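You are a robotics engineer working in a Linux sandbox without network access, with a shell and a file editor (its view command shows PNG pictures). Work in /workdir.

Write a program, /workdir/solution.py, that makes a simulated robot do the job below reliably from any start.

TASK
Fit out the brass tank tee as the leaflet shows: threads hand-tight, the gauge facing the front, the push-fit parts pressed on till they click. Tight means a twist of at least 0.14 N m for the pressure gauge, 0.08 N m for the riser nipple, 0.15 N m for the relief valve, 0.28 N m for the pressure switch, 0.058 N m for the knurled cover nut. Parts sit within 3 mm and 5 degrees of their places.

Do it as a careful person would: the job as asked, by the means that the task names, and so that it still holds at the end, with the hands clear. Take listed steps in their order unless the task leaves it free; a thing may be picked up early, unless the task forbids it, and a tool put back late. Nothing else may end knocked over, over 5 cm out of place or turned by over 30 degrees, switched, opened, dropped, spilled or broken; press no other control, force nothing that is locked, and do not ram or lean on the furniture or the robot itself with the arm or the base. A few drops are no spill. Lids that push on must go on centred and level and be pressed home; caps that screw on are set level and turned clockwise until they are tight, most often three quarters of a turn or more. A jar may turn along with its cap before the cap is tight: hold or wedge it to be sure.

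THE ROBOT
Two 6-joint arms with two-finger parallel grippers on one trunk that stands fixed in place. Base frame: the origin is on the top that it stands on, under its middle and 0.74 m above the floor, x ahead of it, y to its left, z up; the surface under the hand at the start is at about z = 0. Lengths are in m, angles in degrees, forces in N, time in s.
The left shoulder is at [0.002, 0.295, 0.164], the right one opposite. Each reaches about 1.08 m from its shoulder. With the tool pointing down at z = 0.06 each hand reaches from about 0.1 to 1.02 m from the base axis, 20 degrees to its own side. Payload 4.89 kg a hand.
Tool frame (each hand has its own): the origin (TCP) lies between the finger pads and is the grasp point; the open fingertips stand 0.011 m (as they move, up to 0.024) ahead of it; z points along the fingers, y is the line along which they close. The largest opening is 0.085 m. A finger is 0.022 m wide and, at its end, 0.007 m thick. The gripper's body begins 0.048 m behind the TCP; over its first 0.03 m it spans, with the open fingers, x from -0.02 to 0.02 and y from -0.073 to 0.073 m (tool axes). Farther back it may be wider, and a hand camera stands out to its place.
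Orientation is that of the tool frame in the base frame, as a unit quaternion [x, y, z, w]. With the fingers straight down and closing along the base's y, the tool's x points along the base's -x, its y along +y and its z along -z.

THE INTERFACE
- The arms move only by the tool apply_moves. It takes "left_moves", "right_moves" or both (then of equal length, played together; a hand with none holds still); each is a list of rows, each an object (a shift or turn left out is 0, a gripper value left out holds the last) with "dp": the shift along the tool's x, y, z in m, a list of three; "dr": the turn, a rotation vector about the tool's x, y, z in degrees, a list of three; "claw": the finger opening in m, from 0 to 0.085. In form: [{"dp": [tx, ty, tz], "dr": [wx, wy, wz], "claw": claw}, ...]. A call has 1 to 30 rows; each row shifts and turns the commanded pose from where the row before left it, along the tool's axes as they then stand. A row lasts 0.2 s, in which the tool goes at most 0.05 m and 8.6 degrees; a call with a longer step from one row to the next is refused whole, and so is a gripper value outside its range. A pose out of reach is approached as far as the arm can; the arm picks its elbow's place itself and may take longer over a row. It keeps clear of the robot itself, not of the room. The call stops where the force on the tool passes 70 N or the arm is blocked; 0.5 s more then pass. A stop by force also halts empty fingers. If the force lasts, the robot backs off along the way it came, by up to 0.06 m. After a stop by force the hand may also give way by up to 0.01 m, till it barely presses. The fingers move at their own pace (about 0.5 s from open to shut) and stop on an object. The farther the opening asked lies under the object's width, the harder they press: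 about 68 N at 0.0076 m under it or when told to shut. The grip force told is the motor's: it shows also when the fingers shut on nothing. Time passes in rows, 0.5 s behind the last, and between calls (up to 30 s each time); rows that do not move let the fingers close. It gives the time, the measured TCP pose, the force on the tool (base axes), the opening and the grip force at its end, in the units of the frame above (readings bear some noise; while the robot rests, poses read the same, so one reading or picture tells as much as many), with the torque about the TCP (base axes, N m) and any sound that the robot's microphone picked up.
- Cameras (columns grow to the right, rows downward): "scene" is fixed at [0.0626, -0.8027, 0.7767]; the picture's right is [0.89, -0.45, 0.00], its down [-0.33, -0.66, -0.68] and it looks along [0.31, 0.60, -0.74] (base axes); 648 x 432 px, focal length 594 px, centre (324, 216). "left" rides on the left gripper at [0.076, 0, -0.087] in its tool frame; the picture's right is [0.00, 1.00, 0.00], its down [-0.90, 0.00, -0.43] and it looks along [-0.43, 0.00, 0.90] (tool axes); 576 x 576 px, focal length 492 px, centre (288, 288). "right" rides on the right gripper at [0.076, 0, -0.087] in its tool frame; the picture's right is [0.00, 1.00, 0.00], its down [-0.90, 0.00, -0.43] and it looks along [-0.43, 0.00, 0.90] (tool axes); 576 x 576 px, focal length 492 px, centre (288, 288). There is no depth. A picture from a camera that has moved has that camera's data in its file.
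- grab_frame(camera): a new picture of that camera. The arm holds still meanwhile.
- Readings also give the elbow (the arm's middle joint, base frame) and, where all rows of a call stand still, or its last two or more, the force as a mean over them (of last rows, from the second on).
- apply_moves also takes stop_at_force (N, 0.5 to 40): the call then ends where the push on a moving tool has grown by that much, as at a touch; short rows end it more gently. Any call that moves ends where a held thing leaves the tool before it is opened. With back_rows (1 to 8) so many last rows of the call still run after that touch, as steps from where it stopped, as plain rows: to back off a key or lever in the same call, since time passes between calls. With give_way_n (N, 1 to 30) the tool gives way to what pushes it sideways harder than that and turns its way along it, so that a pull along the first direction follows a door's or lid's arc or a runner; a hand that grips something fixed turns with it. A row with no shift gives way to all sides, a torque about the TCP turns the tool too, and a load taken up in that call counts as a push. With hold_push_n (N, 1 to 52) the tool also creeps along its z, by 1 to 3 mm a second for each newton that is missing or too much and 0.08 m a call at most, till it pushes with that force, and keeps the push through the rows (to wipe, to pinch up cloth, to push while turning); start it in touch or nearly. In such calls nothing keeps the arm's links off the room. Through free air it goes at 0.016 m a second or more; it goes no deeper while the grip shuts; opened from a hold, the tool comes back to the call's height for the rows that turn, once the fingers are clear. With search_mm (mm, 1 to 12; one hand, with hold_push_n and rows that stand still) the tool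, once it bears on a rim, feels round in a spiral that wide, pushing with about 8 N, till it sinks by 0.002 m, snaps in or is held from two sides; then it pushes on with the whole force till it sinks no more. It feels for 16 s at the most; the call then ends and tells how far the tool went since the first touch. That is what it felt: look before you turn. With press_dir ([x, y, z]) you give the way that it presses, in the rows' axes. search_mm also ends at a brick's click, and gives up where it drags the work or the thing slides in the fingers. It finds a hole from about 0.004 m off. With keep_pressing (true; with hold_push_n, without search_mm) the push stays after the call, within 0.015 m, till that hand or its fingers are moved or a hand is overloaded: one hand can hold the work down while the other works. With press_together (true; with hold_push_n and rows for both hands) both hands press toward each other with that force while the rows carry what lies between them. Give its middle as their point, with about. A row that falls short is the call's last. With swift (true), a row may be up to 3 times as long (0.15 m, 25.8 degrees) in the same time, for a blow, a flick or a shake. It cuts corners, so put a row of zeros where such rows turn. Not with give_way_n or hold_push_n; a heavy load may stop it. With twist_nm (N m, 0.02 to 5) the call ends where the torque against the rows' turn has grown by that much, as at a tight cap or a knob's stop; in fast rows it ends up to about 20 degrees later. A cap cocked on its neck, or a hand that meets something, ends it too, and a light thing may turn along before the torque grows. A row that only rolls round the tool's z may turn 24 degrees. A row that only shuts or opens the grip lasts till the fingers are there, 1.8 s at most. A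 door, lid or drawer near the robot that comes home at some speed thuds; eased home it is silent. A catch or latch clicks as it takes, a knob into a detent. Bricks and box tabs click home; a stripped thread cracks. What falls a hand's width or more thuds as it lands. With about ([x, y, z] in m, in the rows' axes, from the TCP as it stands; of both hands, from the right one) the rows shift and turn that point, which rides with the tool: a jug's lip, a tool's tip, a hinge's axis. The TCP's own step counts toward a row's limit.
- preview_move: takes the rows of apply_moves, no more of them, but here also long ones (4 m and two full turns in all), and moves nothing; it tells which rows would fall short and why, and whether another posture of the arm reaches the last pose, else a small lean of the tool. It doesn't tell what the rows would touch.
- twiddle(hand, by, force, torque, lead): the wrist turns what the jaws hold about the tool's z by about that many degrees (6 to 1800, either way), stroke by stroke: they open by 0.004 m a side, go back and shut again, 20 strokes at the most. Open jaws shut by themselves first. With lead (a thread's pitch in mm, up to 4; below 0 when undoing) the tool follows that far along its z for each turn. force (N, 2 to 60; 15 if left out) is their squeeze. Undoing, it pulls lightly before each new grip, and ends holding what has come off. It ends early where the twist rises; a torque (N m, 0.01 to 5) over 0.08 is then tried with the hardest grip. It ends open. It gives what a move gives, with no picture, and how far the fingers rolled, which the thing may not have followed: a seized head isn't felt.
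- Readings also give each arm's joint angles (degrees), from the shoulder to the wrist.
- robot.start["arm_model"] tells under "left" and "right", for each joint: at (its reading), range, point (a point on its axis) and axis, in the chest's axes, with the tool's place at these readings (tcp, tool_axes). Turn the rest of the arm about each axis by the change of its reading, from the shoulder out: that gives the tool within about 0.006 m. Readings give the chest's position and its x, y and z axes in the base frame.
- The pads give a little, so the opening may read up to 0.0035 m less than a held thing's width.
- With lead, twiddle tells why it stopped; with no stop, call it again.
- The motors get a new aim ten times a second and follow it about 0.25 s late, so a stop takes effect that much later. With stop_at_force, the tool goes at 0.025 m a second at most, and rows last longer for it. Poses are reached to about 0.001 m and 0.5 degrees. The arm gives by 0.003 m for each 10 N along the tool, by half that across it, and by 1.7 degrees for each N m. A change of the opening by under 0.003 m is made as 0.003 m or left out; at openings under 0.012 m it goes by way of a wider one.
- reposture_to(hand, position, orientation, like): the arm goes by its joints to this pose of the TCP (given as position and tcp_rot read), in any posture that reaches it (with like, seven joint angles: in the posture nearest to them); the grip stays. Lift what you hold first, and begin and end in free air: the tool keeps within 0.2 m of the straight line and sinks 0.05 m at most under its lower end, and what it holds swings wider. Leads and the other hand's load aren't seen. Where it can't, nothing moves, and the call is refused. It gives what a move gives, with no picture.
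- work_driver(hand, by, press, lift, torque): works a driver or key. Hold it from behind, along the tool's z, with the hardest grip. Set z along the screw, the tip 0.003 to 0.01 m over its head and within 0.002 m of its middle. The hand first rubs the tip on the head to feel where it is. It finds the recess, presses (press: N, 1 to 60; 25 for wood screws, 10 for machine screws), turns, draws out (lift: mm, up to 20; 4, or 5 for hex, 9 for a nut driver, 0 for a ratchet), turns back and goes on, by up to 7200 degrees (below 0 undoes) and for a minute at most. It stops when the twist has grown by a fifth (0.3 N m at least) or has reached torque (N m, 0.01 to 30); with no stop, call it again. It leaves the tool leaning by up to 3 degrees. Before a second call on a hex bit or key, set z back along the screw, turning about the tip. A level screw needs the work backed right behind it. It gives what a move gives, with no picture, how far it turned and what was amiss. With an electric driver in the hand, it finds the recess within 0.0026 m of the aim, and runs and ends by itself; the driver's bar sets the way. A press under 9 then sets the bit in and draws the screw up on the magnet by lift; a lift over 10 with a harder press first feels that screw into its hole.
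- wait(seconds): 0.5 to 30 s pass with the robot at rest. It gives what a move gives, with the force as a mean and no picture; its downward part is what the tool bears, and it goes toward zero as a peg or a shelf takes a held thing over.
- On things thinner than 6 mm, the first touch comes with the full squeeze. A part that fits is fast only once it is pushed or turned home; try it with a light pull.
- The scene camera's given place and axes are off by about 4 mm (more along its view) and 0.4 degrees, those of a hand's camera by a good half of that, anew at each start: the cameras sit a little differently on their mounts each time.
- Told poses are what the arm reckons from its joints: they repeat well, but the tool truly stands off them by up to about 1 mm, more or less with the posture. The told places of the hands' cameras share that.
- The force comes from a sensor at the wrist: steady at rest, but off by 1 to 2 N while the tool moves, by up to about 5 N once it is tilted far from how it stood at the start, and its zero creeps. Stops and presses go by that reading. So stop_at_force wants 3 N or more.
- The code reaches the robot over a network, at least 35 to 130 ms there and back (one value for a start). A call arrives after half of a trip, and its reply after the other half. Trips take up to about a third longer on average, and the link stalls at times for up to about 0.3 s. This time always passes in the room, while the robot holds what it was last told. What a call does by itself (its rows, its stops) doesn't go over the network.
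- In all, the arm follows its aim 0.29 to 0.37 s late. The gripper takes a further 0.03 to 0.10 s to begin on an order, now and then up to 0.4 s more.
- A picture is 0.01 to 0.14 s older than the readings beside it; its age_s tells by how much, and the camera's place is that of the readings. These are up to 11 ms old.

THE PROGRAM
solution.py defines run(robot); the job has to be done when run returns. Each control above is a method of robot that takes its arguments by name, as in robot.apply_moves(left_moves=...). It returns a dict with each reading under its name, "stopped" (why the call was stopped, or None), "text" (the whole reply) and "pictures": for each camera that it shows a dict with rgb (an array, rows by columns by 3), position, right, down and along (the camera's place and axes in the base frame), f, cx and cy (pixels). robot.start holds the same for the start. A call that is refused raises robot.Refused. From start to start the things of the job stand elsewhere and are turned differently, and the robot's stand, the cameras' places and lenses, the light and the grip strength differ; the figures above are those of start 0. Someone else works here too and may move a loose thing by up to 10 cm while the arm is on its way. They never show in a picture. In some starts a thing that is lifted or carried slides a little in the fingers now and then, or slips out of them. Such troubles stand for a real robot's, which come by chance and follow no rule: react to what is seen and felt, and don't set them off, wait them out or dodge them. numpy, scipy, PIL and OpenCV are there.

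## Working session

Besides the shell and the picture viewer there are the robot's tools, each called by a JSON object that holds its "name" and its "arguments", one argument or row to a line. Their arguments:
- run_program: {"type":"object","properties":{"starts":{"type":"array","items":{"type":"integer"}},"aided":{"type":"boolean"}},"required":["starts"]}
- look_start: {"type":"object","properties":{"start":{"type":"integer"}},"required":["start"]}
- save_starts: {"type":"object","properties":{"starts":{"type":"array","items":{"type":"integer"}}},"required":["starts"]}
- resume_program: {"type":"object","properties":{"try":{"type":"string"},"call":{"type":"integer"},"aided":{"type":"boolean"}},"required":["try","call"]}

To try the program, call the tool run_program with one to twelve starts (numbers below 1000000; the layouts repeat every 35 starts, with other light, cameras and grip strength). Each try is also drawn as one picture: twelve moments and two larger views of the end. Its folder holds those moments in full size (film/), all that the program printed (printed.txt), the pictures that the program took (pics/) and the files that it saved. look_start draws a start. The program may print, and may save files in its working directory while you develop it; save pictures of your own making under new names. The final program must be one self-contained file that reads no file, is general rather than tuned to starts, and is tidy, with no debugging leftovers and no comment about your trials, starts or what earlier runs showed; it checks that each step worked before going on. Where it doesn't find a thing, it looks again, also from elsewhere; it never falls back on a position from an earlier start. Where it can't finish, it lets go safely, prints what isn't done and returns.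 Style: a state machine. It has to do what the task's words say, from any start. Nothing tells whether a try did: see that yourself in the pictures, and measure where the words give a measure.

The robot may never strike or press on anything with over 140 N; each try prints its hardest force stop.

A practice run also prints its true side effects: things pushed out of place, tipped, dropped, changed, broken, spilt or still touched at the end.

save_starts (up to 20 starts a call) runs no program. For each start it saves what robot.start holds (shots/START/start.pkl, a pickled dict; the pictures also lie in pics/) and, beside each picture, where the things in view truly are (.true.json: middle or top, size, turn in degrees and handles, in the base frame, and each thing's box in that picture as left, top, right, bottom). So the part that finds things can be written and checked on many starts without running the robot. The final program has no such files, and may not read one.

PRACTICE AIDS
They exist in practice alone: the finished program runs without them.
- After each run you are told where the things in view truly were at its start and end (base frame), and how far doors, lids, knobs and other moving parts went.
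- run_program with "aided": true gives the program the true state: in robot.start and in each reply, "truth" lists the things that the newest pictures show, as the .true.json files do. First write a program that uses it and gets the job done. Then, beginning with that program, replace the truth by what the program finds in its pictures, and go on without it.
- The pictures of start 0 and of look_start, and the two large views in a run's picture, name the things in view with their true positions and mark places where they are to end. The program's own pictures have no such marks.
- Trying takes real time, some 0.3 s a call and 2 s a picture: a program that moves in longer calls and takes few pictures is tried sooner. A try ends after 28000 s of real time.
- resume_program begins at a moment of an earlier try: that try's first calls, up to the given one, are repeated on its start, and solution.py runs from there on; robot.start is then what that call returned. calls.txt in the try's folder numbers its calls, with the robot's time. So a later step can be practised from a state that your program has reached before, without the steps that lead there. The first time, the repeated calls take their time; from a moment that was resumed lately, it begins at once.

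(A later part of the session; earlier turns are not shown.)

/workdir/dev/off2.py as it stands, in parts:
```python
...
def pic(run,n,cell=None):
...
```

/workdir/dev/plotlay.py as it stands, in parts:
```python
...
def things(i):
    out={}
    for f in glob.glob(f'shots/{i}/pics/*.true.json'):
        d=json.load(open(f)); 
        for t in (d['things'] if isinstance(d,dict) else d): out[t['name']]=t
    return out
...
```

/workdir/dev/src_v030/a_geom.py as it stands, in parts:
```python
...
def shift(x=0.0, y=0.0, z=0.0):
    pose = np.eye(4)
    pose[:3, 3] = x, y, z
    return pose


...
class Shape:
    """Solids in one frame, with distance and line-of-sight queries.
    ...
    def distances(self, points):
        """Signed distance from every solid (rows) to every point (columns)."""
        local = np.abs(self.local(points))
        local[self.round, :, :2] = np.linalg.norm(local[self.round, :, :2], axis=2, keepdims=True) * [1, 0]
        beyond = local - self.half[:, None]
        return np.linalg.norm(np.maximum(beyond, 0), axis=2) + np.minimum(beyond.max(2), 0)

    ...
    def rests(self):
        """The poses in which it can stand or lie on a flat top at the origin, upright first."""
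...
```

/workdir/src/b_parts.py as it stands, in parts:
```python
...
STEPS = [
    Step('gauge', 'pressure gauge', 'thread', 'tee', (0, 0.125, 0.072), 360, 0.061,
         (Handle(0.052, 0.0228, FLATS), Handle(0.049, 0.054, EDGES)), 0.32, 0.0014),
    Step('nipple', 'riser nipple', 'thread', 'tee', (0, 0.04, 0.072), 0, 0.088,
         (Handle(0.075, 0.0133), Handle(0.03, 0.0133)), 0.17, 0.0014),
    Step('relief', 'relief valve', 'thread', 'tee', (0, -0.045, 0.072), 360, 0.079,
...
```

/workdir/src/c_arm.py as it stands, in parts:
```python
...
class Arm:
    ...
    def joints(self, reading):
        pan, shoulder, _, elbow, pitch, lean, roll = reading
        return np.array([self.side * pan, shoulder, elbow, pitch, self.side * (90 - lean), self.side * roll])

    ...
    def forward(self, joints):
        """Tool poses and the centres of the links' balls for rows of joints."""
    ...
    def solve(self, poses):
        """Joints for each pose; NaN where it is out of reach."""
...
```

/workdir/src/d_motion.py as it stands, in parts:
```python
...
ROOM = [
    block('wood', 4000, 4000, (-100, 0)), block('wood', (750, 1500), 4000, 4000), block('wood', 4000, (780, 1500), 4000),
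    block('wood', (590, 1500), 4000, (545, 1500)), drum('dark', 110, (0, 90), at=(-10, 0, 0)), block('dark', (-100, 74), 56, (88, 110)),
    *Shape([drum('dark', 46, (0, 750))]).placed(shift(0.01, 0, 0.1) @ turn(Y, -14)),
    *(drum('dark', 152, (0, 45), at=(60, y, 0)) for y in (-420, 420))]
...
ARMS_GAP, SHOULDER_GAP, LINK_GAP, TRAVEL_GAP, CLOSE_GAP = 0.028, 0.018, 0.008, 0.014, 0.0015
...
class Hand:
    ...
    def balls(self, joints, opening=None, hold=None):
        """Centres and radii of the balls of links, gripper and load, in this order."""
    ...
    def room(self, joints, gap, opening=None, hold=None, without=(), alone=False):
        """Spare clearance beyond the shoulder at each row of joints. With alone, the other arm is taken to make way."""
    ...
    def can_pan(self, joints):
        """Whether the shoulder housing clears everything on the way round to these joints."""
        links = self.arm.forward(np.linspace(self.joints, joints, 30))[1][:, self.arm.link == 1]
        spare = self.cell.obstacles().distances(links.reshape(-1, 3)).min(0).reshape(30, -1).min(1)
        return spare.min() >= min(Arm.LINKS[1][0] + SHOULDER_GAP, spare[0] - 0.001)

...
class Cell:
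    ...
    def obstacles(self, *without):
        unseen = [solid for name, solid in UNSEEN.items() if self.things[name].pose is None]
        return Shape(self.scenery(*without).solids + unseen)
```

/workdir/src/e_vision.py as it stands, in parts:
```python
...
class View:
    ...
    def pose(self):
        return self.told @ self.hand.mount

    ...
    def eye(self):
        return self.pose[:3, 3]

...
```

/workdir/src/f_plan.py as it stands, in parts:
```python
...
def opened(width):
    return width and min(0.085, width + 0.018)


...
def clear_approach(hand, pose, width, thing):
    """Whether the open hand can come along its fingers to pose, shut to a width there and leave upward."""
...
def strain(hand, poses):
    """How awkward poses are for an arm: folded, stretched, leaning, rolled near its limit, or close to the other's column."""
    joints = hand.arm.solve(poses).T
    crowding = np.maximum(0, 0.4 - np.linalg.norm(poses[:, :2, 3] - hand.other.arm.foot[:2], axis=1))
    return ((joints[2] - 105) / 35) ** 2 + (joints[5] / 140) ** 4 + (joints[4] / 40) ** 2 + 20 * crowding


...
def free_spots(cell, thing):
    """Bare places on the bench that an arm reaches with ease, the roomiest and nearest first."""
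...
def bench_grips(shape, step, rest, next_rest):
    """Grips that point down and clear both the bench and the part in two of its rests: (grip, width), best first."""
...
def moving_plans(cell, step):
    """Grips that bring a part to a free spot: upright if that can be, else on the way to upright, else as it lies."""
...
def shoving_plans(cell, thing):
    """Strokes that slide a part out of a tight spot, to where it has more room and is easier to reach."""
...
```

```bash
cd /workdir; cut -c1-230 runs/038_start50/log.txt | sed -n 1,110p | grep -v calibrated | tail -70
```

```text
    fit 34 L0.20 s0.58 [ 0.2 -0.1  0. ] [-0. -0.  0.] [266.8 240.8  29. ] y0.0 up[-0.  0.  1.] true [0.267, 0.24, 0.067] y0 t0 z0.029
carry gauge left t=204 real=191 lag-0.4 h29.1 w0.0229
DROP gauge [313.4 108.9 201.7] y-90.1 up[ 0. -0. -1.]
    . l {} p[0.3131, 0.1084, 0.2013] r-58.5 F[0.3, 0.6, 0.1] M-0.01 w0.0347  ['heard: thud']
SETBACK carry the gauge slipped out of the fingers true [0.007, -0.193, 0.012] y-95 t90 z0.0
recover gauge left t=210 real=196 
find gauge left t=213 real=199 
    see gauge 35 ['0.18 [409 311]'] 3.4s
    see gauge 36 ['0.42 [584 -20]', '0.42 [581 -29]', '0.35 [586  -6]'] 1.0s
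    see gauge 37 ['0.28 [600 -49]', '0.25 [ 598 -146]', '0.24 [572  65]'] 3.7s
    see gauge 38 ['0.21 [ 508 -132]', '0.20 [ 567 -198]', '0.20 [ 565 -145]'] 3.8s
    see gauge 39 ['0.25 [288  13]', '0.19 [580 -60]', '0.16 [321  85]'] 3.6s
    see gauge 40 ['0.30 [ 49 397]', '0.24 [ 49 360]', '0.22 [ 26 392]'] 3.4s
    see gauge 41 ['0.27 [  7 414]', '0.23 [ 51 385]', '0.22 [ -7 409]'] 3.6s
    see gauge 42 ['0.53 [566  -1]', '0.48 [564  -1]', '0.41 [560  12]'] 1.2s
    see gauge 43 ['0.47 [378 -93]', '0.33 [433 -34]', '0.20 [432 -13]'] 3.0s
    see gauge 44 ['0.44 [ 543 -137]', '0.31 [546 -60]', '0.25 [327 -97]'] 3.4s
    see gauge 46 ['0.29 [ 559 -182]', '0.25 [ 567 -172]', '0.19 [570 -63]'] 3.1s
    see gauge 47 ['0.24 [ 521 -298]', '0.23 [539   6]', '0.22 [556 -85]'] 4.7s
    see gauge 48 ['0.46 [ 555 -136]', '0.40 [586 -94]', '0.23 [ 577 -127]'] 3.3s
    see gauge 49 ['0.39 [ 579 -182]', '0.31 [ 562 -145]', '0.30 [ 562 -143]'] 3.9s
    see gauge 50 ['0.17 [ 568 -175]', '0.17 [ 563 -150]', '0.16 [ 583 -176]'] 4.1s
    see gauge 51 ['0.35 [ 305 -295]', '0.22 [ 293 -366]', '0.22 [ 512 -398]'] 1.9s
    see gauge 52 ['0.43 [  11 -236]', '0.34 [ 359 -372]', '0.33 [ 317 -296]'] 4.3s
    see gauge 53 ['0.40 [   7 -229]', '0.39 [   5 -229]', '0.39 [   6 -229]'] 3.8s
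    agreed [53] ['0.05 [  15.7 -154.9    8. ] y79.9 up[ 0.98 -0.03  0.17]', '0.04 [  13.9 -154.5   10.5] y81.9 up[ 0.99 -0.07  0.12]'] 0.8s
    see gauge 54 ['0.45 [   4 -232]', '0.28 [ 166 -160]', '0.25 [   4 -232]'] 3.2s
    agreed [53, 54] ['0.23 [ 112.9 -192.6    4.5] y118.3 up[-0.07  0.87  0.49]', '0.16 [   6.3 -227.2   -0.9] y62.0 up[-0.57 -0.61  0.54]'] 2.7s
    see gauge 55 ['0.38 [ -23 -160]', '0.30 [  26 -155]', '0.17 [ 37 -67]'] 3.6s
    see gauge 56 ['0.48 [   5 -232]', '0.29 [   4 -226]', '0.27 [  12 -227]'] 3.3s
    agreed [56] ['0.29 [   3.4 -224.7    5.2] y-51.6 up[ 0.25 -0.85  0.47]', '0.27 [   3.3 -225.1    4. ] y126.0 up[-0.36  0.8   0.47]'] 0.8s
    see gauge 57 ['0.35 [ 321 -325]', '0.34 [ 506 -379]', '0.32 [ 475 -428]'] 1.6s
    see gauge 58 ['0.36 [ 319 -315]', '0.31 [ 320 -375]', '0.31 [ 321 -311]'] 3.6s
    agreed [58] ['0.47 [ 309.6 -313.9   44.8] y177.8 up[ 0.14 -0.    0.99]', '0.42 [ 312.5 -309.4   56.1] y177.7 up[ 0.15 -0.01  0.99]'] 0.5s
    see gauge 59 ['0.41 [ 280 -354]', '0.39 [ 276 -282]', '0.36 [ 335 -740]'] 4.0s
    see gauge 60 ['0.45 [ 288 -369]', '0.37 [ 277 -278]', '0.35 [ 279 -353]'] 3.6s
    agreed [60] ['0.46 [ 264.8 -677.9    5.9] y-166.7 up[-0.06 -0.9   0.43]', '0.45 [ 287.6 -369.2   60.7] y-29.7 up[ 0.26 -0.88  0.4 ]'] 0.8s
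    see gauge 62 ['0.25 [ 536 -311]', '0.17 [ 558 -215]', '0.16 [ 585 -234]'] 4.5s
    see gauge 63 ['0.26 [ 590 -273]', '0.18 [ 350 -377]', '0.16 [ 543 -321]'] 4.8s
    see gauge 64 ['0.40 [  82 -394]', '0.38 [  69 -393]', '0.37 [ 104 -356]'] 4.4s
    see gauge 65 ['0.37 [  84 -392]', '0.36 [  78 -389]', '0.36 [  90 -397]'] 4.4s
    agreed [65] ['0.40 [  89.8 -396.4   42.8] y157.6 up[-0.04  0.9   0.44]', '0.39 [  79.7 -390.2   43.6] y160.0 up[0.04 0.9  0.44]'] 0.8s
    see gauge 66 ['0.29 [   4 -154]', '0.26 [  65 -151]', '0.21 [ 119 -382]'] 4.0s
    see gauge 67 ['0.55 [   5 -231]', '0.35 [   4 -229]', '0.33 [   6 -227]'] 3.3s
    see gauge 68 ['0.51 [   5 -230]', '0.42 [   4 -230]', '0.41 [   4 -230]'] 3.3s
    agreed [68] ['0.50 [   4.7 -229.9    7.4] y85.0 up[-0.98 -0.19  0.1 ]', '0.40 [   4.6 -229.9    9. ] y-92.8 up[0.99 0.11 0.12]'] 0.8s
    see gauge 69 ['0.16 [-92 468]'] 0.5s
    see gauge 70 ['0.46 [ 310 -333]', '0.45 [ 306 -381]', '0.42 [ 312 -285]'] 1.6s
    see gauge 71 ['0.41 [  12 -236]', '0.34 [ 313 -297]', '0.28 [   4 -225]'] 4.4s
    see gauge 72 ['0.45 [   9 -229]', '0.39 [   5 -229]', '0.39 [   6 -229]'] 3.1s
    agreed [72] ['0.04 [  11.5 -157.2    6.3] y83.5 up[ 0.98 -0.06  0.19]', '0.03 [  13.6 -158.9   10.6] y83.3 up[ 0.99 -0.07  0.12]'] 0.8s
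    see gauge 73 ['0.46 [   4 -232]', '0.29 [   5 -232]', '0.22 [   5 -230]'] 3.7s
    agreed [72, 73] ['0.17 [   4.7 -231.     4.6] y63.8 up[-0.59 -0.68  0.44]', '0.12 [   6.2 -196.4   -1. ] y61.9 up[ 0.05 -0.01  1.  ]'] 3.0s
    see gauge 74 ['0.55 [   4 -230]', '0.31 [ 169 -190]', '0.23 [   3 -231]'] 3.7s
    agreed [72, 73, 74] ['0.15 [   4.9 -231.1    4.4] y63.9 up[-0.59 -0.68  0.44]', '0.12 [   4.1 -230.8    2.4] y101.5 up[-0.57  0.64  0.52]'] 6.1s
    see gauge 75 ['0.48 [   1 -231]', '0.19 [  14 -217]', '0.17 [  10 -223]'] 3.4s
    agreed [73, 74, 75] ['0.18 [   4.2 -229.    10.6] y77.5 up[-0.69 -0.7   0.19]', '0.18 [  10.9 -221.8    1.1] y12.8 up[ 0.08 -0.8   0.59]'] 8.9s
    see gauge 76 ['0.20 [ 125 -688]', '0.17 [ 137 -616]', '0.17 [ 142 -625]'] 3.2s
    see gauge 77 ['0.25 [ 503 -122]', '0.24 [ 491 -192]', '0.16 [ 482 -214]'] 1.1s
    see gauge 78 ['0.22 [ 512 -473]', '0.20 [ 303 -366]', '0.19 [ 512 -195]'] 1.5s
    see gauge 79 ['0.49 [ 279 -347]', '0.48 [ 267 -355]', '0.46 [ 276 -342]'] 1.0s
    see gauge 80 ['0.44 [ 288 -370]', '0.38 [ 280 -326]', '0.32 [ 288 -294]'] 4.1s
    see gauge 81 ['0.44 [ 275 -368]', '0.44 [ 274 -313]', '0.44 [ 288 -380]'] 4.4s
    agreed [81] ['0.51 [ 292.7 -374.2   56.7] y-21.5 up[ 0.23 -0.84  0.49]', '0.45 [ 287.8 -379.5   59.5] y-22.9 up[ 0.21 -0.87  0.44]'] 0.8s
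    see gauge 82 ['0.37 [ 306 -341]', '0.22 [ 243 -303]', '0.20 [ 284 -317]'] 3.9s
    see gauge 83 ['0.42 [ 315 -315]', '0.41 [ 315 -375]', '0.38 [ 311 -389]'] 4.5s
    agreed [83] ['0.47 [ 308.2 -338.8   44.4] y179.4 up[0.08 0.   1.  ]', '0.43 [ 314.9 -315.6  122.4] y5.3 up[ 0.17 -0.46 -0.87]'] 0.7s
    see gauge 84 ['0.41 [ 299 -362]', '0.31 [ 543 -152]', '0.26 [555  81]'] 3.9s
    see gauge 85 ['0.34 [ 290 -327]', '0.30 [ 478 -401]', '0.22 [ 277 -365]'] 4.1s
    agreed [85] ['0.30 [ 295.9 -325.4   38.5] y179.1 up[-0.09 -0.01  1.  ]', '0.30 [ 477.8 -400.7   43.5] y-122.5 up[-0.02  0.9   0.44]'] 0.7s
```

```bash
cd /workdir/dev; sed -n 1,60p off2.py; python3 off2.py 380 4 038_start50 53 54 68 74 58 81 65 42
```

```text
"""Offline access to the pictures of a spied run."""
import os; os.environ['OMP_NUM_THREADS']='1'; os.environ['OPENBLAS_NUM_THREADS']='1'
import sys,pickle,glob,types,time
m=types.ModuleType('sol'); sys.modules['sol']=m
for f in sorted(glob.glob('/workdir/src/[a-h]_*.py')): exec(compile(open(f).read(),f,'exec'),m.__dict__)
globals().update({k:v for k,v in m.__dict__.items() if not k.startswith('__')})
cv2.setNumThreads(1); np.set_printoptions(precision=3,suppress=True,linewidth=180)
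from meas import save
_D={}
def data(run):
    if run not in _D:
        if len(_D)>3: _D.clear()
        _D[run]=pickle.load(open(glob.glob(f'/workdir/runs/{run}/pics.pkl')[0],'rb'))
    return _D[run]
def pic(run,n,cell=None):
    d=data(run); p=d['pics'][n]; fresh=cell is None
    cell=cell or Cell(types.SimpleNamespace(start=d['start'])); cell.reply=p['reply']
    if fresh:
        for h,M in zip(cell.hands,p['mounts']): h.mount=M
        for k,(a,b) in p['things'].items(): cell.things[k].pose,cell.things[k].hold=a,b
    hand=next(h for h in cell.hands if h.name==p['hand'])
    P=Picture(hand,{**p['pic'],'rgb':cv2.imdecode(p['pic']['rgb'],1)[...,::-1]}); P.meta=p; P.tool=hand.measured
    return cell,P
def pose_of(P,name):
    t=P.hand.cell.things[name]; return t.pose if t.hold is None else P.tool@t.hold
def crop(P,shape,poses,size=300,pad=1.4,label='',others=None,full=False):
    O=others or Shape(ROOM[:1]); uv=P.project(apply(poses[0],shape.corners)); c=(uv.min(0)+uv.max(0))/2; h=np.ptp(uv,axis=0).max()/2*pad+6
    if full or h>288: c=np.array([288,288]); h=288
    k=-size/2/h; M=np.array([[k,0,size/2-k*c[0]],[0,k,size/2-k*c[1]]]); im=cv2.warpAffine((255*(P.image/255)**.7).astype(np.uint8),M,(size,size),flags=cv2.INTER_CUBIC)
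    for p,col in zip(poses,((0,255,255),(255,0,255))):
        for u in P.project(P.outline(shape,p,O)[0])@M[:,:2].T+M[:,2]:
            if 0<=u.min() and u.max()<size-2: im[int(u[1]):int(u[1])+2,int(u[0]):int(u[0])+2]=col
    cv2.putText(im,label,(2,12),0,.45,(255,255,255)); return im
if __name__=='__main__':
    size,cols=int(sys.argv[1]),int(sys.argv[2]); ims=[]
    for a in sys.argv[3:]:
        if 'start' in a: run=a; continue
        n,*k=a.split(':'); cell,P=pic(run,int(n)); name=k[0].replace('_',' ') if k and k[0] else P.meta['state'][1]; t=cell.things[name]; O=cell.scenery(t); p=pose_of(P,name)
        if p is None: ims.append(crop(P,t.shape,[shift(z=-5)],size,label=a,full=True)); continue
        if 'r' in k[1:]: p=refit(t.shape,p,P,O,UPRIGHT if p[2,2]>.99 else TIPPED,.006)
        ims.append(crop(P,t.shape,[p],size,label=f"{a} {P.meta['state'] and P.meta['state'][0]} {P.likeness(t.shape,p,O):.2f}",others=O,full='f' in k[1:]))
    save(ims,cols)
```

View /workdir/dev/viz/m.png

```text
The path /workdir/dev/viz/m.png does not exist. Please provide a valid path.
```

```bash
cd /workdir/dev; grep -n "def save" -A8 meas.py; ls -la /workdir/viz/m.png
```

```text
23:def save(ims,cols,out='/workdir/viz/m.png'):
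24-    h=max(i.shape[0] for i in ims);w=max(i.shape[1] for i in ims)
25-    W=np.zeros((h*((len(ims)+cols-1)//cols),w*cols,3),np.uint8)
26-    for k,i in enumerate(ims): W[h*(k//cols):h*(k//cols)+i.shape[0],w*(k%cols):w*(k%cols)+i.shape[1]]=i
27-    cv2.imwrite(out,W[...,::-1])
-rw-r--r-- 1 agent agent 1027717 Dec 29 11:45 /workdir/viz/m.png
```

View /workdir/viz/m.png

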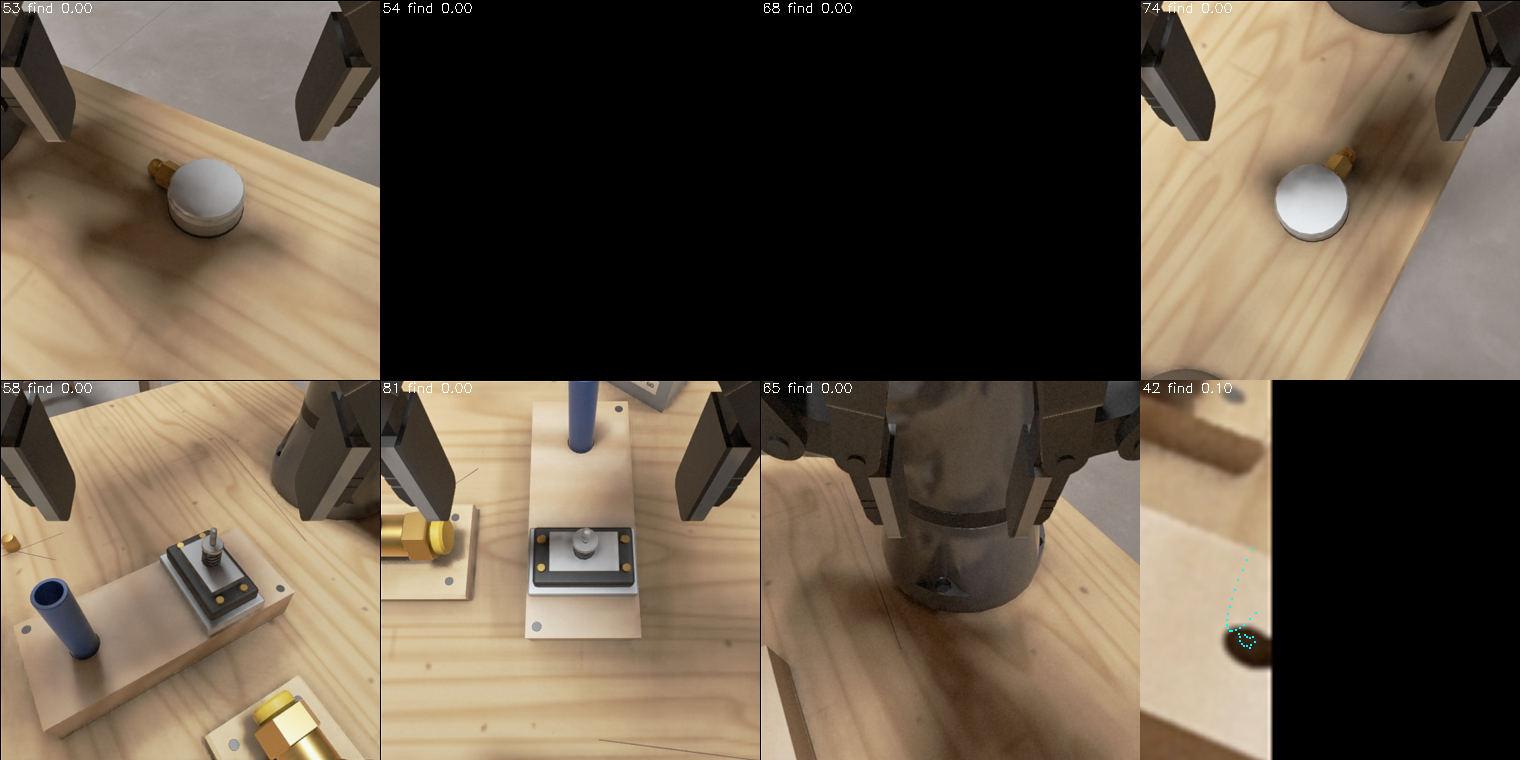

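```bash
cd /workdir/dev; cat > armchk.py <<'E'
from off2 import *
import re
NAMES='col sho upper elbow fore w1 w2 w3 tool'.split()
def rows(runs):
    for run in runs:
        cell,P=pic(run,5)
        for l in open(f'/workdir/runs/{run}/log.txt'):
            if '!!' in l:
                m_=re.findall(r'\[(-?\d[^\]]*)\]',l)
                if len(m_)<2: continue
                L,R=[eval('['+x+']') for x in m_[-2:]]
                yield run,cell,l,L,R,float(l.split()[-1])
for run,cell,l,L,R,w in rows(sys.argv[1:]):
    h=cell.hands[0 if ('left hand' in l) else 1]; o=h.other
    jh,jo=(L,R) if h.name=='left' else (R,L)
    c,r=h.balls(h.arm.joints(jh),min(w,.085)); c=c[0]; link=np.r_[h.arm.link,np.full(len(r)-len(h.arm.link),8)]
    c2,r2=o.balls(o.arm.joints(jo),.085); c2=c2[0]
    why=re.search(r'(forearm on|robot.s body|other arm)',l); why=why and why.group(1); short=re.search(r'short by ([\d.]+)',l)
    print(run,h.name,why,short and short.group(1),jh)
    if why=='other arm':
        d=np.linalg.norm(c[:,None]-c2,axis=2)-r[:,None]-r2
        res=sorted((d[link==a][:,link==b].min(),NAMES[a],NAMES[b]) for a in range(9) for b in range(9))[:3]
        print('    ',[(round(x*1000),a,b) for x,a,b in res])
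    else:
        D=Shape(ROOM).distances(c)-r
        res=sorted((D[k][link==a].min(),NAMES[a],k) for a in range(2,9) for k in range(len(ROOM)))[:3]
        d=np.linalg.norm(c[:,None]-c,axis=2)-r[:,None]-r
        res2=sorted((d[link==a][:,link==b].min(),NAMES[a],NAMES[b]) for a in range(9) for b in range(9) if a>b+2)[:3]
        print('    ',[(round(x*1000),a,b) for x,a,b in res],[(round(x*1000),a,b) for x,a,b in res2],'knuckle',c[link==4][-1].round(3),'tcp',h.arm.forward(h.arm.joints(jh))[0][0][:3,3].round(3))
E
python3 armchk.py 038_start45 038_start50; grep -c '!!' ../runs/03[0-7]*/log.txt
```

```text
038_start45 right forearm on None [-52.2, 32.9, 0.0, 141.3, 233.1, 70.8, -11.4]
     [(49, 'tool', 0), (74, 'w2', 0), (87, 'w1', 0)] [(43, 'w3', 'fore'), (60, 'tool', 'w1'), (127, 'w3', 'upper')] knuckle [ 0.231 -0.629  0.131] tcp [ 0.546 -0.698  0.098]
038_start45 right forearm on None [-52.6, 33.0, 0.0, 141.2, 233.5, 70.4, -11.7]
     [(50, 'tool', 0), (74, 'w2', 0), (87, 'w1', 0)] [(42, 'w3', 'fore'), (60, 'tool', 'w1'), (127, 'w3', 'upper')] knuckle [ 0.23  -0.631  0.131] tcp [ 0.546 -0.701  0.1  ]
038_start45 right robot's body 0.005 [90.9, -13.4, 0.0, 148.1, 144.4, 145.7, -109.1]
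     [(56, 'tool', 6), (69, 'w3', 6), (70, 'w2', 6)] [(31, 'tool', 'w1'), (36, 'tool', 'fore'), (38, 'w3', 'fore')] knuckle [ 0.05  -0.24   0.302] tcp [ 0.121 -0.117  0.184]
038_start45 right forearm on None [-18.6, 32.9, 0.0, 142.0, 235.4, 87.2, -1.7]
     [(50, 'tool', 0), (73, 'w2', 0), (86, 'w1', 0)] [(46, 'w3', 'fore'), (60, 'tool', 'w1'), (113, 'tool', 'fore')] knuckle [ 0.314 -0.498  0.13 ] tcp [ 0.604 -0.449  0.098]
038_start45 right forearm on None [-18.0, 33.2, 0.0, 141.8, 236.0, 87.7, -1.5]
     [(50, 'tool', 0), (72, 'w2', 0), (85, 'w1', 0)] [(46, 'w3', 'fore'), (60, 'tool', 'w1'), (112, 'tool', 'fore')] knuckle [ 0.316 -0.496  0.129] tcp [ 0.606 -0.446  0.099]
038_start45 right robot's body 0.012 [-19.8, 9.6, 0.0, 160.3, 231.0, 86.2, -2.3]
     [(118, 'tool', 0), (121, 'w1', 7), (123, 'fore', 7)] [(28, 'fore', 'col'), (29, 'w2', 'sho'), (31, 'w1', 'col')] knuckle [ 0.194 -0.461  0.197] tcp [ 0.487 -0.414  0.168]
038_start50 left other arm 0.017 [69.1, 39.5, 0.0, 61.5, 102.9, 80.2, -79.0]
     [(13, 'tool', 'sho'), (36, 'tool', 'upper'), (49, 'tool', 'col')]
038_start50 right other arm 0.019 [63.6, 10.9, 0.0, 99.6, 121.5, 83.6, 9.7]
     [(34, 'w3', 'elbow'), (36, 'w2', 'upper'), (36, 'w2', 'elbow')]
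038_start50 right other arm 0.024 [74.8, 26.1, 0.0, 101.4, 152.9, 82.0, -14.5]
     [(30, 'tool', 'sho'), (36, 'tool', 'upper'), (38, 'w2', 'upper')]
038_start50 right other arm 0.003 [70.4, 24.7, 0.0, 94.6, 135.7, 59.9, 115.8]
     [(10, 'tool', 'col'), (23, 'w3', 'elbow'), (24, 'w3', 'fore')]
038_start50 right other arm 0.006 [81.4, 25.5, 0.0, 80.2, 116.2, 90.4, 29.3]
     [(20, 'w1', 'fore'), (20, 'w1', 'elbow'), (34, 'fore', 'fore')]
038_start50 left other arm 0.008 [64.5, 34.8, 0.0, 70.1, 107.9, 68.0, 78.1]
     [(12, 'w3', 'tool'), (18, 'w2', 'tool'), (20, 'tool', 'sho')]
038_start50 left other arm 0.004 [64.5, 35.0, 0.0, 67.2, 104.6, 62.9, 95.0]
     [(4, 'w3', 'tool'), (9, 'w2', 'tool'), (9, 'tool', 'sho')]
038_start50 left other arm 0.03 [64.6, 35.1, 0.0, 67.1, 104.5, 63.0, 95.0]
     [(5, 'w3', 'tool'), (8, 'tool', 'sho'), (10, 'w2', 'tool')]
038_start50 right other arm 0.007 [74.4, 28.6, 0.0, 85.6, 127.9, 86.1, -14.9]
     [(18, 'w3', 'fore'), (27, 'w2', 'fore'), (31, 'tool', 'col')]
038_start50 left other arm 0.006 [73.7, 24.9, 0.0, 79.6, 114.2, 87.1, -15.0]
     [(12, 'w3', 'elbow'), (16, 'w3', 'fore'), (17, 'w2', 'elbow')]
../runs/030_start108/log.txt:0
../runs/030_start180/log.txt:0
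../runs/030_start39/log.txt:0
../runs/030_start48/log.txt:0
../runs/035_start39/log.txt:0
../runs/035_start40/log.txt:0
../runs/035_start49/log.txt:0
../runs/035_start68/log.txt:0
```

```bash
cd /workdir; grep -n -B6 -A8 'forearm on' runs/038_start45/log.txt | cut -c1-210 | grep -v '!!' | head -50
```

```text
199-    fit 85 L0.53 s0.70 [-0.3  0.4 -0.4] [-0.6 -0.7  0.3] [ 491.1 -623.5   13.2] y-126.0 up[-0.04 -1.   -0.01] true [0.466, -0.651, 0.014] y-135 t90 z0.0
200-carry relief right t=781 real=916 lag-1.7 h85.7 w0.0288
201-    fit 86 L0.32 s0.52 [ 0.1 -0.1 -0.5] [ 0.  0. -0.] [ 562.8 -704.4   71.1] y-119.8 up[ 0. -0.  1.] true [0.565, -0.702, 0.106] y-121 t1 z0.068
202-    fit 86 L0.46 s0.71 [ 1.3 -0.2  1.3] [ 0.3  0.4 -0.2] [ 563.6 -705.    69. ] y-120.0 up[ 0.01 -0.01  1.  ] true [0.565, -0.702, 0.106] y-121 t1 z0.068
203-    fit 86 L0.46 s0.71 [-4.7 -0.2 -2.2] [ 0.3  0.4 -0.2] [ 563.6 -705.    69. ] y-120.0 up[ 0.01 -0.01  1.  ] true [0.565, -0.702, 0.106] y-121 t1 z0.068
204-set_down relief right t=788 real=925 lag-0.1 h50.3 w0.0288
206:    . r {'stop_at_force': 4} p[0.5463, -0.6975, 0.0979] r-11.4 F[1.3, -2.2, -2.3] M0.1 w0.0288 the arm was blocked (forearm on somethin ['stops so far: 1']
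208:    . r {'search': 5} p[0.5455, -0.7009, 0.0995] r-11.7 F[1.8, -2.4, -1.9] M0.12 w0.0288 the arm was blocked (forearm on somethin ["right joints allow a turn about the tool's z of: [180.0, -160.0]", 'the ri
209-    fit 87 L0.28 s0.39 [ 0.5 -3.  -0. ] [-0.  -0.  -8.7] [ 563.5 -707.2    0.2] y-128.7 up[-0.  0.  1.] true [0.564, -0.708, 0.038] y-124 t0 z0.0
210-find relief right t=800 real=939 
211-choose_grip relief None t=800 real=939 
212-RECOVERED relief 3 [ 563.5 -710.3    0.2] y-122.7 up[-0.  0.  1.] true [0.564, -0.708, 0.038] y-124 t0 z0.0
213-find switch right t=800 real=939 
214-choose_grip switch None t=800 real=939 
215-  plan True grip [ 0.   0.  51.5] y-90.0 up[ 0.  0. -1.] goal [ 316.3 -111.   164. ] y179.8 up[0. 0. 1.]
216-pick switch right t=800 real=939 
--
393-    fit 161 L0.60 s0.65 [-0.   0.1  0. ] [-0.1  0.9 -0. ] [ 613.7 -510.3   16.7] y-91.2 up[-0.25 -0.97 -0.  ] true [0.62, -0.551, 0.019] y-92 t90 z-0.011
394-carry valve right t=1680 real=1954 lag-1.8 h89.5 w0.0340
395-    fit 162 L0.62 s0.72 [0.4 0.1 0.6] [-0. -0.  0.] [ 615.2 -455.4   70.1] y-89.8 up[-0.   -0.01  1.  ] true [0.615, -0.447, 0.111] y-89 t0 z0.07
396-    fit 162 L0.62 s0.71 [0.3 0.1 0.7] [-0.  -0.2  0.1] [ 615.3 -455.4   70.1] y-89.8 up[-0. -0.  1.] true [0.615, -0.447, 0.111] y-89 t0 z0.07
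397-    fit 162 L0.22 s0.33 [-4.3  0.1  1.7] [-0.  -6.9 -0. ] [ 618.3 -456.2   66.6] y-89.6 up[0.03 0.11 0.99] true [0.615, -0.447, 0.111] y-89 t0 z0.07
398-set_down valve right t=1690 real=1968 lag0.3 h50.4 w0.0340
400:    . r {'stop_at_force': 4} p[0.6048, -0.4492, 0.0983] r-1.7 F[1.1, -2.9, -4.0] M0.31 w0.034 the arm was blocked (forearm on somethin ['stops so far: 3']
402:    . r {'search': 5} p[0.6057, -0.4466, 0.0992] r-1.5 F[1.3, -2.8, -3.6] M0.28 w0.034 the arm was blocked (forearm on somethin ["right joints allow a turn about the tool's z of: [170.0, -170.0]", 'the righ
403-    fit 163 L0.03 s0.23 [-1.5  1.1 -0. ] [ 0.  -0.   1.2] [ 613.7 -454.1    0.1] y-88.8 up[-0.  0.  1.] true [0.68, -0.449, 0.019] y-26 t90 z-0.011
404-SETBACK set_down the valve is no longer where it was true [0.68, -0.449, 0.019] y-26 t90 z-0.011
405-recover valve right t=1702 real=1983 
407-find valve right t=1706 real=1985 
408-    see valve 164 ['0.68 [ 640 -438]', '0.67 [ 640 -438]', '0.35 [ 624 -437]'] 5.3s
409-    see valve 165 ['0.68 [ 640 -438]', '0.68 [ 640 -438]', '0.23 [ 618 -439]'] 5.8s
410-    agreed [165] ['0.68 [ 640.2 -437.8   16.6] y-26.1 up[-0.25 -0.97  0.  ]', '0.29 [ 713.8 -473.8   16.7] y153.9 up[-0.34 -0.94  0.  ]'] 0.9s
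```

```bash
cd /workdir; grep -n 'nipple' runs/038_start45/log.txt | grep -v 'see \|agreed' | cut -c1-200 | sed -n 1,24p; grep -h -o 'w0\.[0-9]* [a-z].*' runs/035*/log.txt | cut -d' ' -f2-7 | sed 's/[0-9.]\+/N/g' | sort | uniq -c | sort -rn | head; cat dev/psim.py | head -90; cat dev/ps.sh
```

```text
72:find nipple left t=302 real=313 
73:choose_grip nipple None t=302 real=313 
75:pick nipple left t=302 real=313 
78:carry nipple left t=328 real=335 lag45.2 h7.4 w0.0131
79:DROP nipple [352.8 113.  178. ] y-19.8 up[-0. -0. -1.]
80:SETBACK carry the nipple slipped out of the fingers true [0.351, 0.113, 0.089] y-5 t0 z0.038
81:recover nipple left t=333 real=340 
82:find nipple left t=336 real=342 
100:  located nipple 56 [451.8 266.3   6.2] y163.2 up[-0.38  0.92  0.  ] true [0.402, 0.282, 0.007] y163 t90 z-0.002
101:choose_grip nipple None t=408 real=431 
103:recover nipple None t=408 real=463 
104:find nipple None t=408 real=463 
111:  located nipple 59 [354.6 295.9   6.1] y-17.3 up[-0.38  0.92 -0.  ] true [0.402, 0.282, 0.007] y163 t90 z-0.002
112:choose_grip nipple None t=454 real=502 
114:recover nipple None t=454 real=516 
115:find nipple None t=454 real=516 
122:  located nipple 62 [451.9 266.4   5.8] y163.6 up[-0.38  0.92  0.  ] true [0.402, 0.282, 0.007] y163 t90 z-0.002
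123:choose_grip nipple None t=486 real=547 
125:recover nipple None t=486 real=562 
126:find nipple None t=486 real=562 
133:  located nipple 65 [354.6 295.8   6.1] y-17.1 up[-0.38  0.92 -0.  ] true [0.402, 0.282, 0.007] y163 t90 z-0.002
134:choose_grip nipple None t=519 real=593 
136:recover nipple None t=519 real=608 
137:find nipple None t=519 real=608 
     48 the force on the tool changed
     21 the torque grew by the amount
      2 the held thing left the tool;
      1 the arm was blocked (forearm on
      1 it sank and bears again, or
"""Planning-only stand-in: kinematics and truth, no contact, no pictures.  psim.py layouts... | r<seed>..."""
import sys; sys.argv,ARGS=sys.argv[:1],sys.argv[1:]
from off2 import *
import json, traceback
NAMES={'switch cover':'cover','knurled cover nut':'nut','push-fit ball valve':'valve','push-fit end cap':'cap','leaflet':'leaflet','blue pipe stub':'pipe'}
def layout(i):
    T={}
    for f in glob.glob(f'/workdir/shots/{i}/pics/*.true.json'):
        for t in json.load(open(f))['things']:
            if t['name'] in NAMES: T[NAMES[t['name']]]=t
    p=T['pipe']['centre']; tee=shift(round((p[0]-.411)/.05)*.05+.3165,round((p[1]+.29)/.05)*.05); W={'tee':tee}
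    for r,(c,slots) in RACKS.items():
        W[r]=tee@shift(.03,.29 if 'left' in r else -.29)
        for k,s in slots.items(): W[k]=W[r]@s
    for k in('cover','nut','cap'):
        if k in T: W[k]=shift(*T[k]['centre'][:2])@turn(Z,T[k]['yaw']+90)
    t=T.get('leaflet'); W['leaflet']=shift(t['centre'][0]-.007,t['centre'][1]+.004)@turn(Z,t['yaw']+90) if t else tee@shift(.23)
    if 'valve' in T:
        t=T['valve']; rest=min(SHAPES['valve'].rests,key=lambda r:np.linalg.norm(r[2,:3]-[-.25,.97,0])); r=turn(Z,t['yaw']+90-heading(rest))@rest
        W['valve']=shift(*(t['centre'][:2]-apply(r,SHAPES['valve'].middle)[:2]))@r
    return W
def scatter(W,k,rng,rest=None,near=None,gap=.02):
    others=Shape(ROOM[1:]+[s for n,p in W.items() if n!=k for s in SHAPES[n].placed(p)]); sh=SHAPES[k]
    while True:
        xy=rng.uniform([0,-.7],[.57,.51]) if near is None else near+rng.normal(size=2)*.08
        p=shift(*xy)@turn(Z,rng.uniform(0,360))@(sh.rests[0] if rest is None else rest)
        if others.distances(apply(p,sh.corners)).min()>gap and xy[0]>-.02: W[k]=p; return
class Fake:
    class Refused(Exception): pass
    def __init__(s,i,W):
        s.start=pickle.load(open(f'/workdir/shots/{i}/start.pkl','rb')); s.r={**s.start,'text':'','stopped':None}; s.W=W; s.worst=(1,); s.job=None
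        s.A={h:Arm(s.start['arm_model'][h],np.array(s.start['chest position'])) for h in('left','right')}; s.P={}
        for h in s.A:
            s.P[h]=shift(*s.r[h+'_position']); s.P[h][:3,:3]=Rotation.from_quat(s.r[h+'_tcp_rot']).as_matrix()
    def put(s,h):
        old=JOINT_RANGE.copy(); JOINT_RANGE[0]-=8; JOINT_RANGE[1]+=8; q=s.A[h].solve(s.P[h])[0]; JOINT_RANGE[:]=old
        assert not np.isnan(q).any(),'unreachable'
        s.r[h+'_joint angles']=s.A[h].reading(q).tolist(); s.r[h+'_position']=s.P[h][:3,3].tolist(); s.r[h+'_tcp_rot']=Rotation.from_matrix(s.P[h][:3,:3]).as_quat().tolist(); return q
    def reposture_to(s,hand,position,like,orientation):
        s.P[hand]=shift(*position); s.P[hand][:3,:3]=Rotation.from_quat(orientation).as_matrix(); s.put(hand); return dict(s.r)
    def apply_moves(s,**k):
        for h in s.A:
            Q=[]; rows=k.get(h+'_moves') or []
            for r in rows:
                dp,dr=np.array(r.get('dp',[0,0,0.])),np.array(r.get('dr',[0,0,0.]))
                if np.linalg.norm(dp)>.05 or np.linalg.norm(dr)>(24 if np.abs(dr[:2]).max()<1e-3 else 8.6): raise s.Refused(f'long row {dp} {dr}')
                s.P[h]=s.P[h]@shift(*dp)@turn(dr,1); s.r['t']+=.2
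                if 'claw' in r: s.r[h+'_grip_width']=r['claw']
                elif r: Q.append(s.put(h))
            if Q and s.job:
                hand=next(x for x in s.job.cell.hands if x.name==h); me=s.job.steps and s.job.step.part
                O=Shape(ROOM+[x for n,p in s.W.items() if not(n==me and s.job.plan) for x in SHAPES[n].placed(p)]); c,r=hand.balls(Q); c,r=c[:,8:],r[8:]
                d=O.distances(c.reshape(-1,3)).min(0).reshape(len(Q),-1)-r
                w=np.unravel_index(d.argmin(),d.shape); s.worst=min(s.worst,(round(d.min(),4),s.job.now,me,h,int(w[1])+8,c[w].round(2).tolist()))
        s.r['t']+=.5; return dict(s.r)
class Pic(View):
    def __init__(s,hand,data=None): super().__init__(hand,hand.joints)
    def likeness(s,*a): return 1
    confirms=likeness
def f_locate(cell,thing,rests,yaws=None,shape=None,album=None,distances=None):
    shape=shape or thing.shape; pose=cell.robot.W[thing.name]; pts=apply(pose,shape.skin(shape.size/7)[0])
    close=m.look(cell,pts[pts[:,2]>.004],np.clip(1.15*shape.size,.22,.6),cell.scenery(thing)); thing.pose=pose
    if close is None: raise Setback(f'no look at {thing.name}')
    thing.sure=True
m.Picture,m.locate,m.track,m.refit=Pic,f_locate,lambda *a:0,lambda sh,p,*a:p
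m.calibrate=lambda hand:hand.cell.things['tee'].pose
LOGS=[]; m.print=lambda t:LOGS.append(t)
class J(Job):
    def take(s,hold,width): s.hand.grip(width); s.thing.hold,s.hand.load=hold,s.thing
    def let_go(s,pose): super().let_go(pose); s.cell.robot.W[s.step.part]=pose
    def lower(s): s.hand.line(s.plan.goal@inverse(s.thing.hold)); s.hand.clicked=True
    def start_thread(s): s.lower(); s.turn_part(14,2,1); s.regrip(s.held[:2,3],1); s.turn_part(ROLL_END-s.hand.joints[5],8,1); s.regrip(s.held[:2,3],1); s.turn_part(s.lag%(s.step.repeat or 1)+.1,8,1); return s.release
    def shove(s): LOGS.append(f'[{s.step.part} {s.hand.name[0]} shove {(s.plan.goal-s.thing.pose)[:2,3].round(2)}]'); r=super().shove(); s.cell.robot.W[s.step.part]=s.plan.goal; return r
    def pick(s):
        lean=round(np.degrees(np.arccos(-(s.thing.pose@s.plan.grip)[2,2].clip(-1,1))))
        if lean or not s.plan.final: LOGS.append(f"[{s.step.part} {s.hand.name[0]}{'' if s.plan.final else ' move'} {lean}]")
        return super().pick()
    def run(s):
        state=s.look_around; s.slow=(0,)
        while state:
            s.now=state.__name__; t=time.time()
            try: state=state()
            except Setback as e:
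                LOGS.append(f'{s.step.part}/{s.now}: {e}'); s.tries[s.step.part]+=1
                if os.environ.get('HALT'): raise
                state=s.recover if s.tries[s.step.part]<m.PATIENCE+3 else s.finish
            if s.now!='look_around': s.slow=max(s.slow,(round(time.time()-t),s.now))
m.PATIENCE=5
def play(i,W):
    LOGS.clear(); r=Fake(i,W); t=time.time(); r.job=job=J(r); globals()['JOB']=job
#!/bin/bash
# ps.sh layouts...   (two at a time)
cd /workdir/dev; printf "%s\n" "$@" | xargs -P2 -n1 python3 psim.py 2>&1 | sort -V | uniq | tail -${N:-36} | sed -E 's/Not done.*/FAIL/; s/np.float64//; s/ for the (left|right) arm//g; s/\[valve . move 30\]//' | cut -c1-${W:-260}
```

```bash
cd /workdir/dev; cat > t5.py <<'E'
from off2 import *
cell,P=pic('038_start45',57); th=cell.things['nipple']; step=STEPS[1]
print(th.pose, {k:t.pose[:3,3] for k,t in cell.things.items() if t.pose is not None})
up=np.eye(4)
for dz in (0,.0004):
    p=shift(z=dz)@th.pose
    print(dz,len(bench_grips(th.shape,step,p,up)),[len(bench_grips(th.shape,step,p,r)) for r in th.shape.rests],[len(bench_grips(th.shape,step,r,up)) for r in th.shape.rests])
t=time.time(); print(list(islice(moving_plans(cell,step),1)),time.time()-t)
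t=time.time(); print(list(islice(shoving_plans(cell,th),1)),time.time()-t)
E
python3 t5.py
```

```text
[[-0.2686 -0.1105 -0.9569  0.4518]
 [-0.8839 -0.3667  0.2904  0.2663]
 [-0.3829  0.9238  0.0008  0.0062]
 [ 0.      0.      0.      1.    ]] {'tee': array([ 0.3161, -0.1511,  0.    ]), 'left rack': array([0.347 , 0.1383, 0.    ]), 'right rack': array([ 0.3463, -0.4401,  0.    ]), 'leaflet': array([ 0.5341, -0.1348,  0.    ]), 'gauge': array([ 0.1624, -0.0519, -0.    ]), 'nipple': array([0.4518, 0.2663, 0.0062]), 'relief': array([0.427 , 0.1381, 0.029 ]), 'switch': array([ 0.2961, -0.44  ,  0.02  ]), 'cover': array([ 0.2459, -0.5891, -0.    ]), 'nut': array([ 0.2177, -0.2978,  0.    ]), 'valve': array([0.4253, 0.3671, 0.0172]), 'pipe': array([ 0.4108, -0.4404,  0.006 ]), 'cap': array([ 0.2102, -0.1506,  0.    ])}
0 3 [3, 28, 3] [432, 3, 0]
0.0004 3 [3, 28, 3] [432, 3, 0]
[] 0.39472317695617676
[] 29.882815837860107
```

```bash
cd /workdir/dev; cat > t5.py <<'E'
from off2 import *
cell,P=pic('038_start45',57); th=cell.things['nipple']; step=STEPS[1]
print(len(free_spots(cell,th)))
for grip,w in bench_grips(th.shape,step,th.pose,th.shape.rests[1])[:3]:
    for h in cell.hands:
        pose=th.pose@grip; q=h.arm.solve(pose); print(h.name,q.round(),strain(h,pose[None]),h.room(q,CLOSE_GAP,opened(w),None,[th],alone=True),h.can_pan(q[0]) if not np.isnan(q).any() else None,h.joints.round(),clear_approach(h,pose,w,th))
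h=cell.hands[0]; q=h.arm.solve(pose)[0]; path=np.linspace(h.joints,q,30)
links=h.arm.forward(path)[1][:,h.arm.link==1]; O=cell.obstacles(); D=O.distances(links.reshape(-1,3)); print(D.min(0).reshape(30,-1).min(1), O.solids[D.min(1).argmin()])
E
python3 t5.py
```

```text
36
left [[  0.  -1. 146. 145.   0.  17.]] [1.3524] [-0.0051] True [-13. -11. 138. 129.  10. -73.] False
right [[ 56.  48.  69. 117.   0.  73.]] [2.2047] [-0.0051] True [-35. -20. 105.  85.  -0.   0.] False
left [[   0.   -1.  146.  145.    0. -163.]] [3.1799] [-0.0051] True [-13. -11. 138. 129.  10. -73.] False
right [[  56.   48.   69.  117.    0. -107.]] [2.4786] [-0.0051] True [-35. -20. 105.  85.  -0.   0.] False
left [[   3.   -4.  153.  159.   -3. -160.]] [3.6296] [-0.0031] True [-13. -11. 138. 129.  10. -73.] False
right [[  59.   48.   70.  121.  -10. -104.]] [2.4966] [-0.0031] True [-35. -20. 105.  85.  -0.   0.] False
[0.119 0.119 0.119 0.119 0.119 0.119 0.119 0.119 0.119 0.119 0.119 0.119 0.119 0.119 0.119 0.119 0.119 0.119 0.119 0.119 0.119 0.119 0.119 0.119 0.119 0.119
 0.119 0.119 0.119 0.119] Solid(colour='dark', round=True, pose=array([[1.    , 0.    , 0.    , 0.06  ],
       [0.    , 1.    , 0.    , 0.42  ],
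       [0.    , 0.    , 1.    , 0.0225],
       [0.    , 0.    , 0.    , 1.    ]]), half=array([0.076 , 0.076 , 0.0225]), sharp=True)
```

```bash
cd /workdir/dev; cat > t5.py <<'E'
from off2 import *
cell,P=pic('038_start45',57); th=cell.things['nipple']; step=STEPS[1]
O=cell.obstacles(th)
for nxt in (np.eye(4),th.pose):
  for grip,w in bench_grips(th.shape,step,th.pose,nxt)[:4]:
    for h in cell.hands:
        pose=th.pose@grip; q=h.arm.solve(pose)
        if np.isnan(q).any(): print('nan'); continue
        c,r=h.balls(q,opened(w)); D=O.distances(c[0,8:])-r[8:]; k,b=np.unravel_index(D.argmin(),D.shape)
        print(h.name,q.round(),pose[:3,2].round(2),round(D.min(),4),b+8,len(h.arm.link),O.solids[k].colour,O.solids[k].pose[:3,3],h.room(q,CLOSE_GAP,opened(w),None,[th],alone=True),clear_approach(h,pose,w,th))
E
python3 t5.py
```

```text
nan
right [[ 66.  50.  72. 126. -30.  81.]] [ 0.48 -0.14 -0.87] -0.0004 48 44 brass [0.4107 0.3028 0.017 ] [-0.0019] False
nan
right [[ 66.  50.  72. 126. -30. -99.]] [ 0.48 -0.14 -0.87] -0.0004 62 44 brass [0.4107 0.3028 0.017 ] [-0.0019] False
nan
right [[ 62.  50.  72. 128. -29.  77.]] [ 0.48 -0.14 -0.87] -0.0171 52 44 brass [0.4107 0.3028 0.017 ] [-0.0186] False
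left [[  0.  -1. 146. 145.   0.  17.]] [-0.  0. -1.] -0.0036 50 44 brass [0.4107 0.3028 0.017 ] [-0.0051] False
right [[ 56.  48.  69. 117.   0.  73.]] [-0.  0. -1.] -0.0036 50 44 brass [0.4107 0.3028 0.017 ] [-0.0051] False
left [[   0.   -1.  146.  145.    0. -163.]] [-0.  0. -1.] -0.0036 65 44 brass [0.4107 0.3028 0.017 ] [-0.0051] False
right [[  56.   48.   69.  117.    0. -107.]] [-0.  0. -1.] -0.0036 65 44 brass [0.4107 0.3028 0.017 ] [-0.0051] False
left [[   3.   -4.  153.  159.   -3. -160.]] [ 0.17 -0.05 -0.98] -0.0016 59 44 brass [0.4107 0.3028 0.017 ] [-0.0031] False
right [[  59.   48.   70.  121.  -10. -104.]] [ 0.17 -0.05 -0.98] -0.0016 59 44 brass [0.4107 0.3028 0.017 ] [-0.0031] False
left [[  3.  -4. 153. 159.  -3.  20.]] [ 0.17 -0.05 -0.98] -0.0016 44 44 brass [0.4107 0.3028 0.017 ] [-0.0031] False
right [[ 59.  48.  70. 121. -10.  76.]] [ 0.17 -0.05 -0.98] -0.0016 44 44 brass [0.4107 0.3028 0.017 ] [-0.0031] False
```

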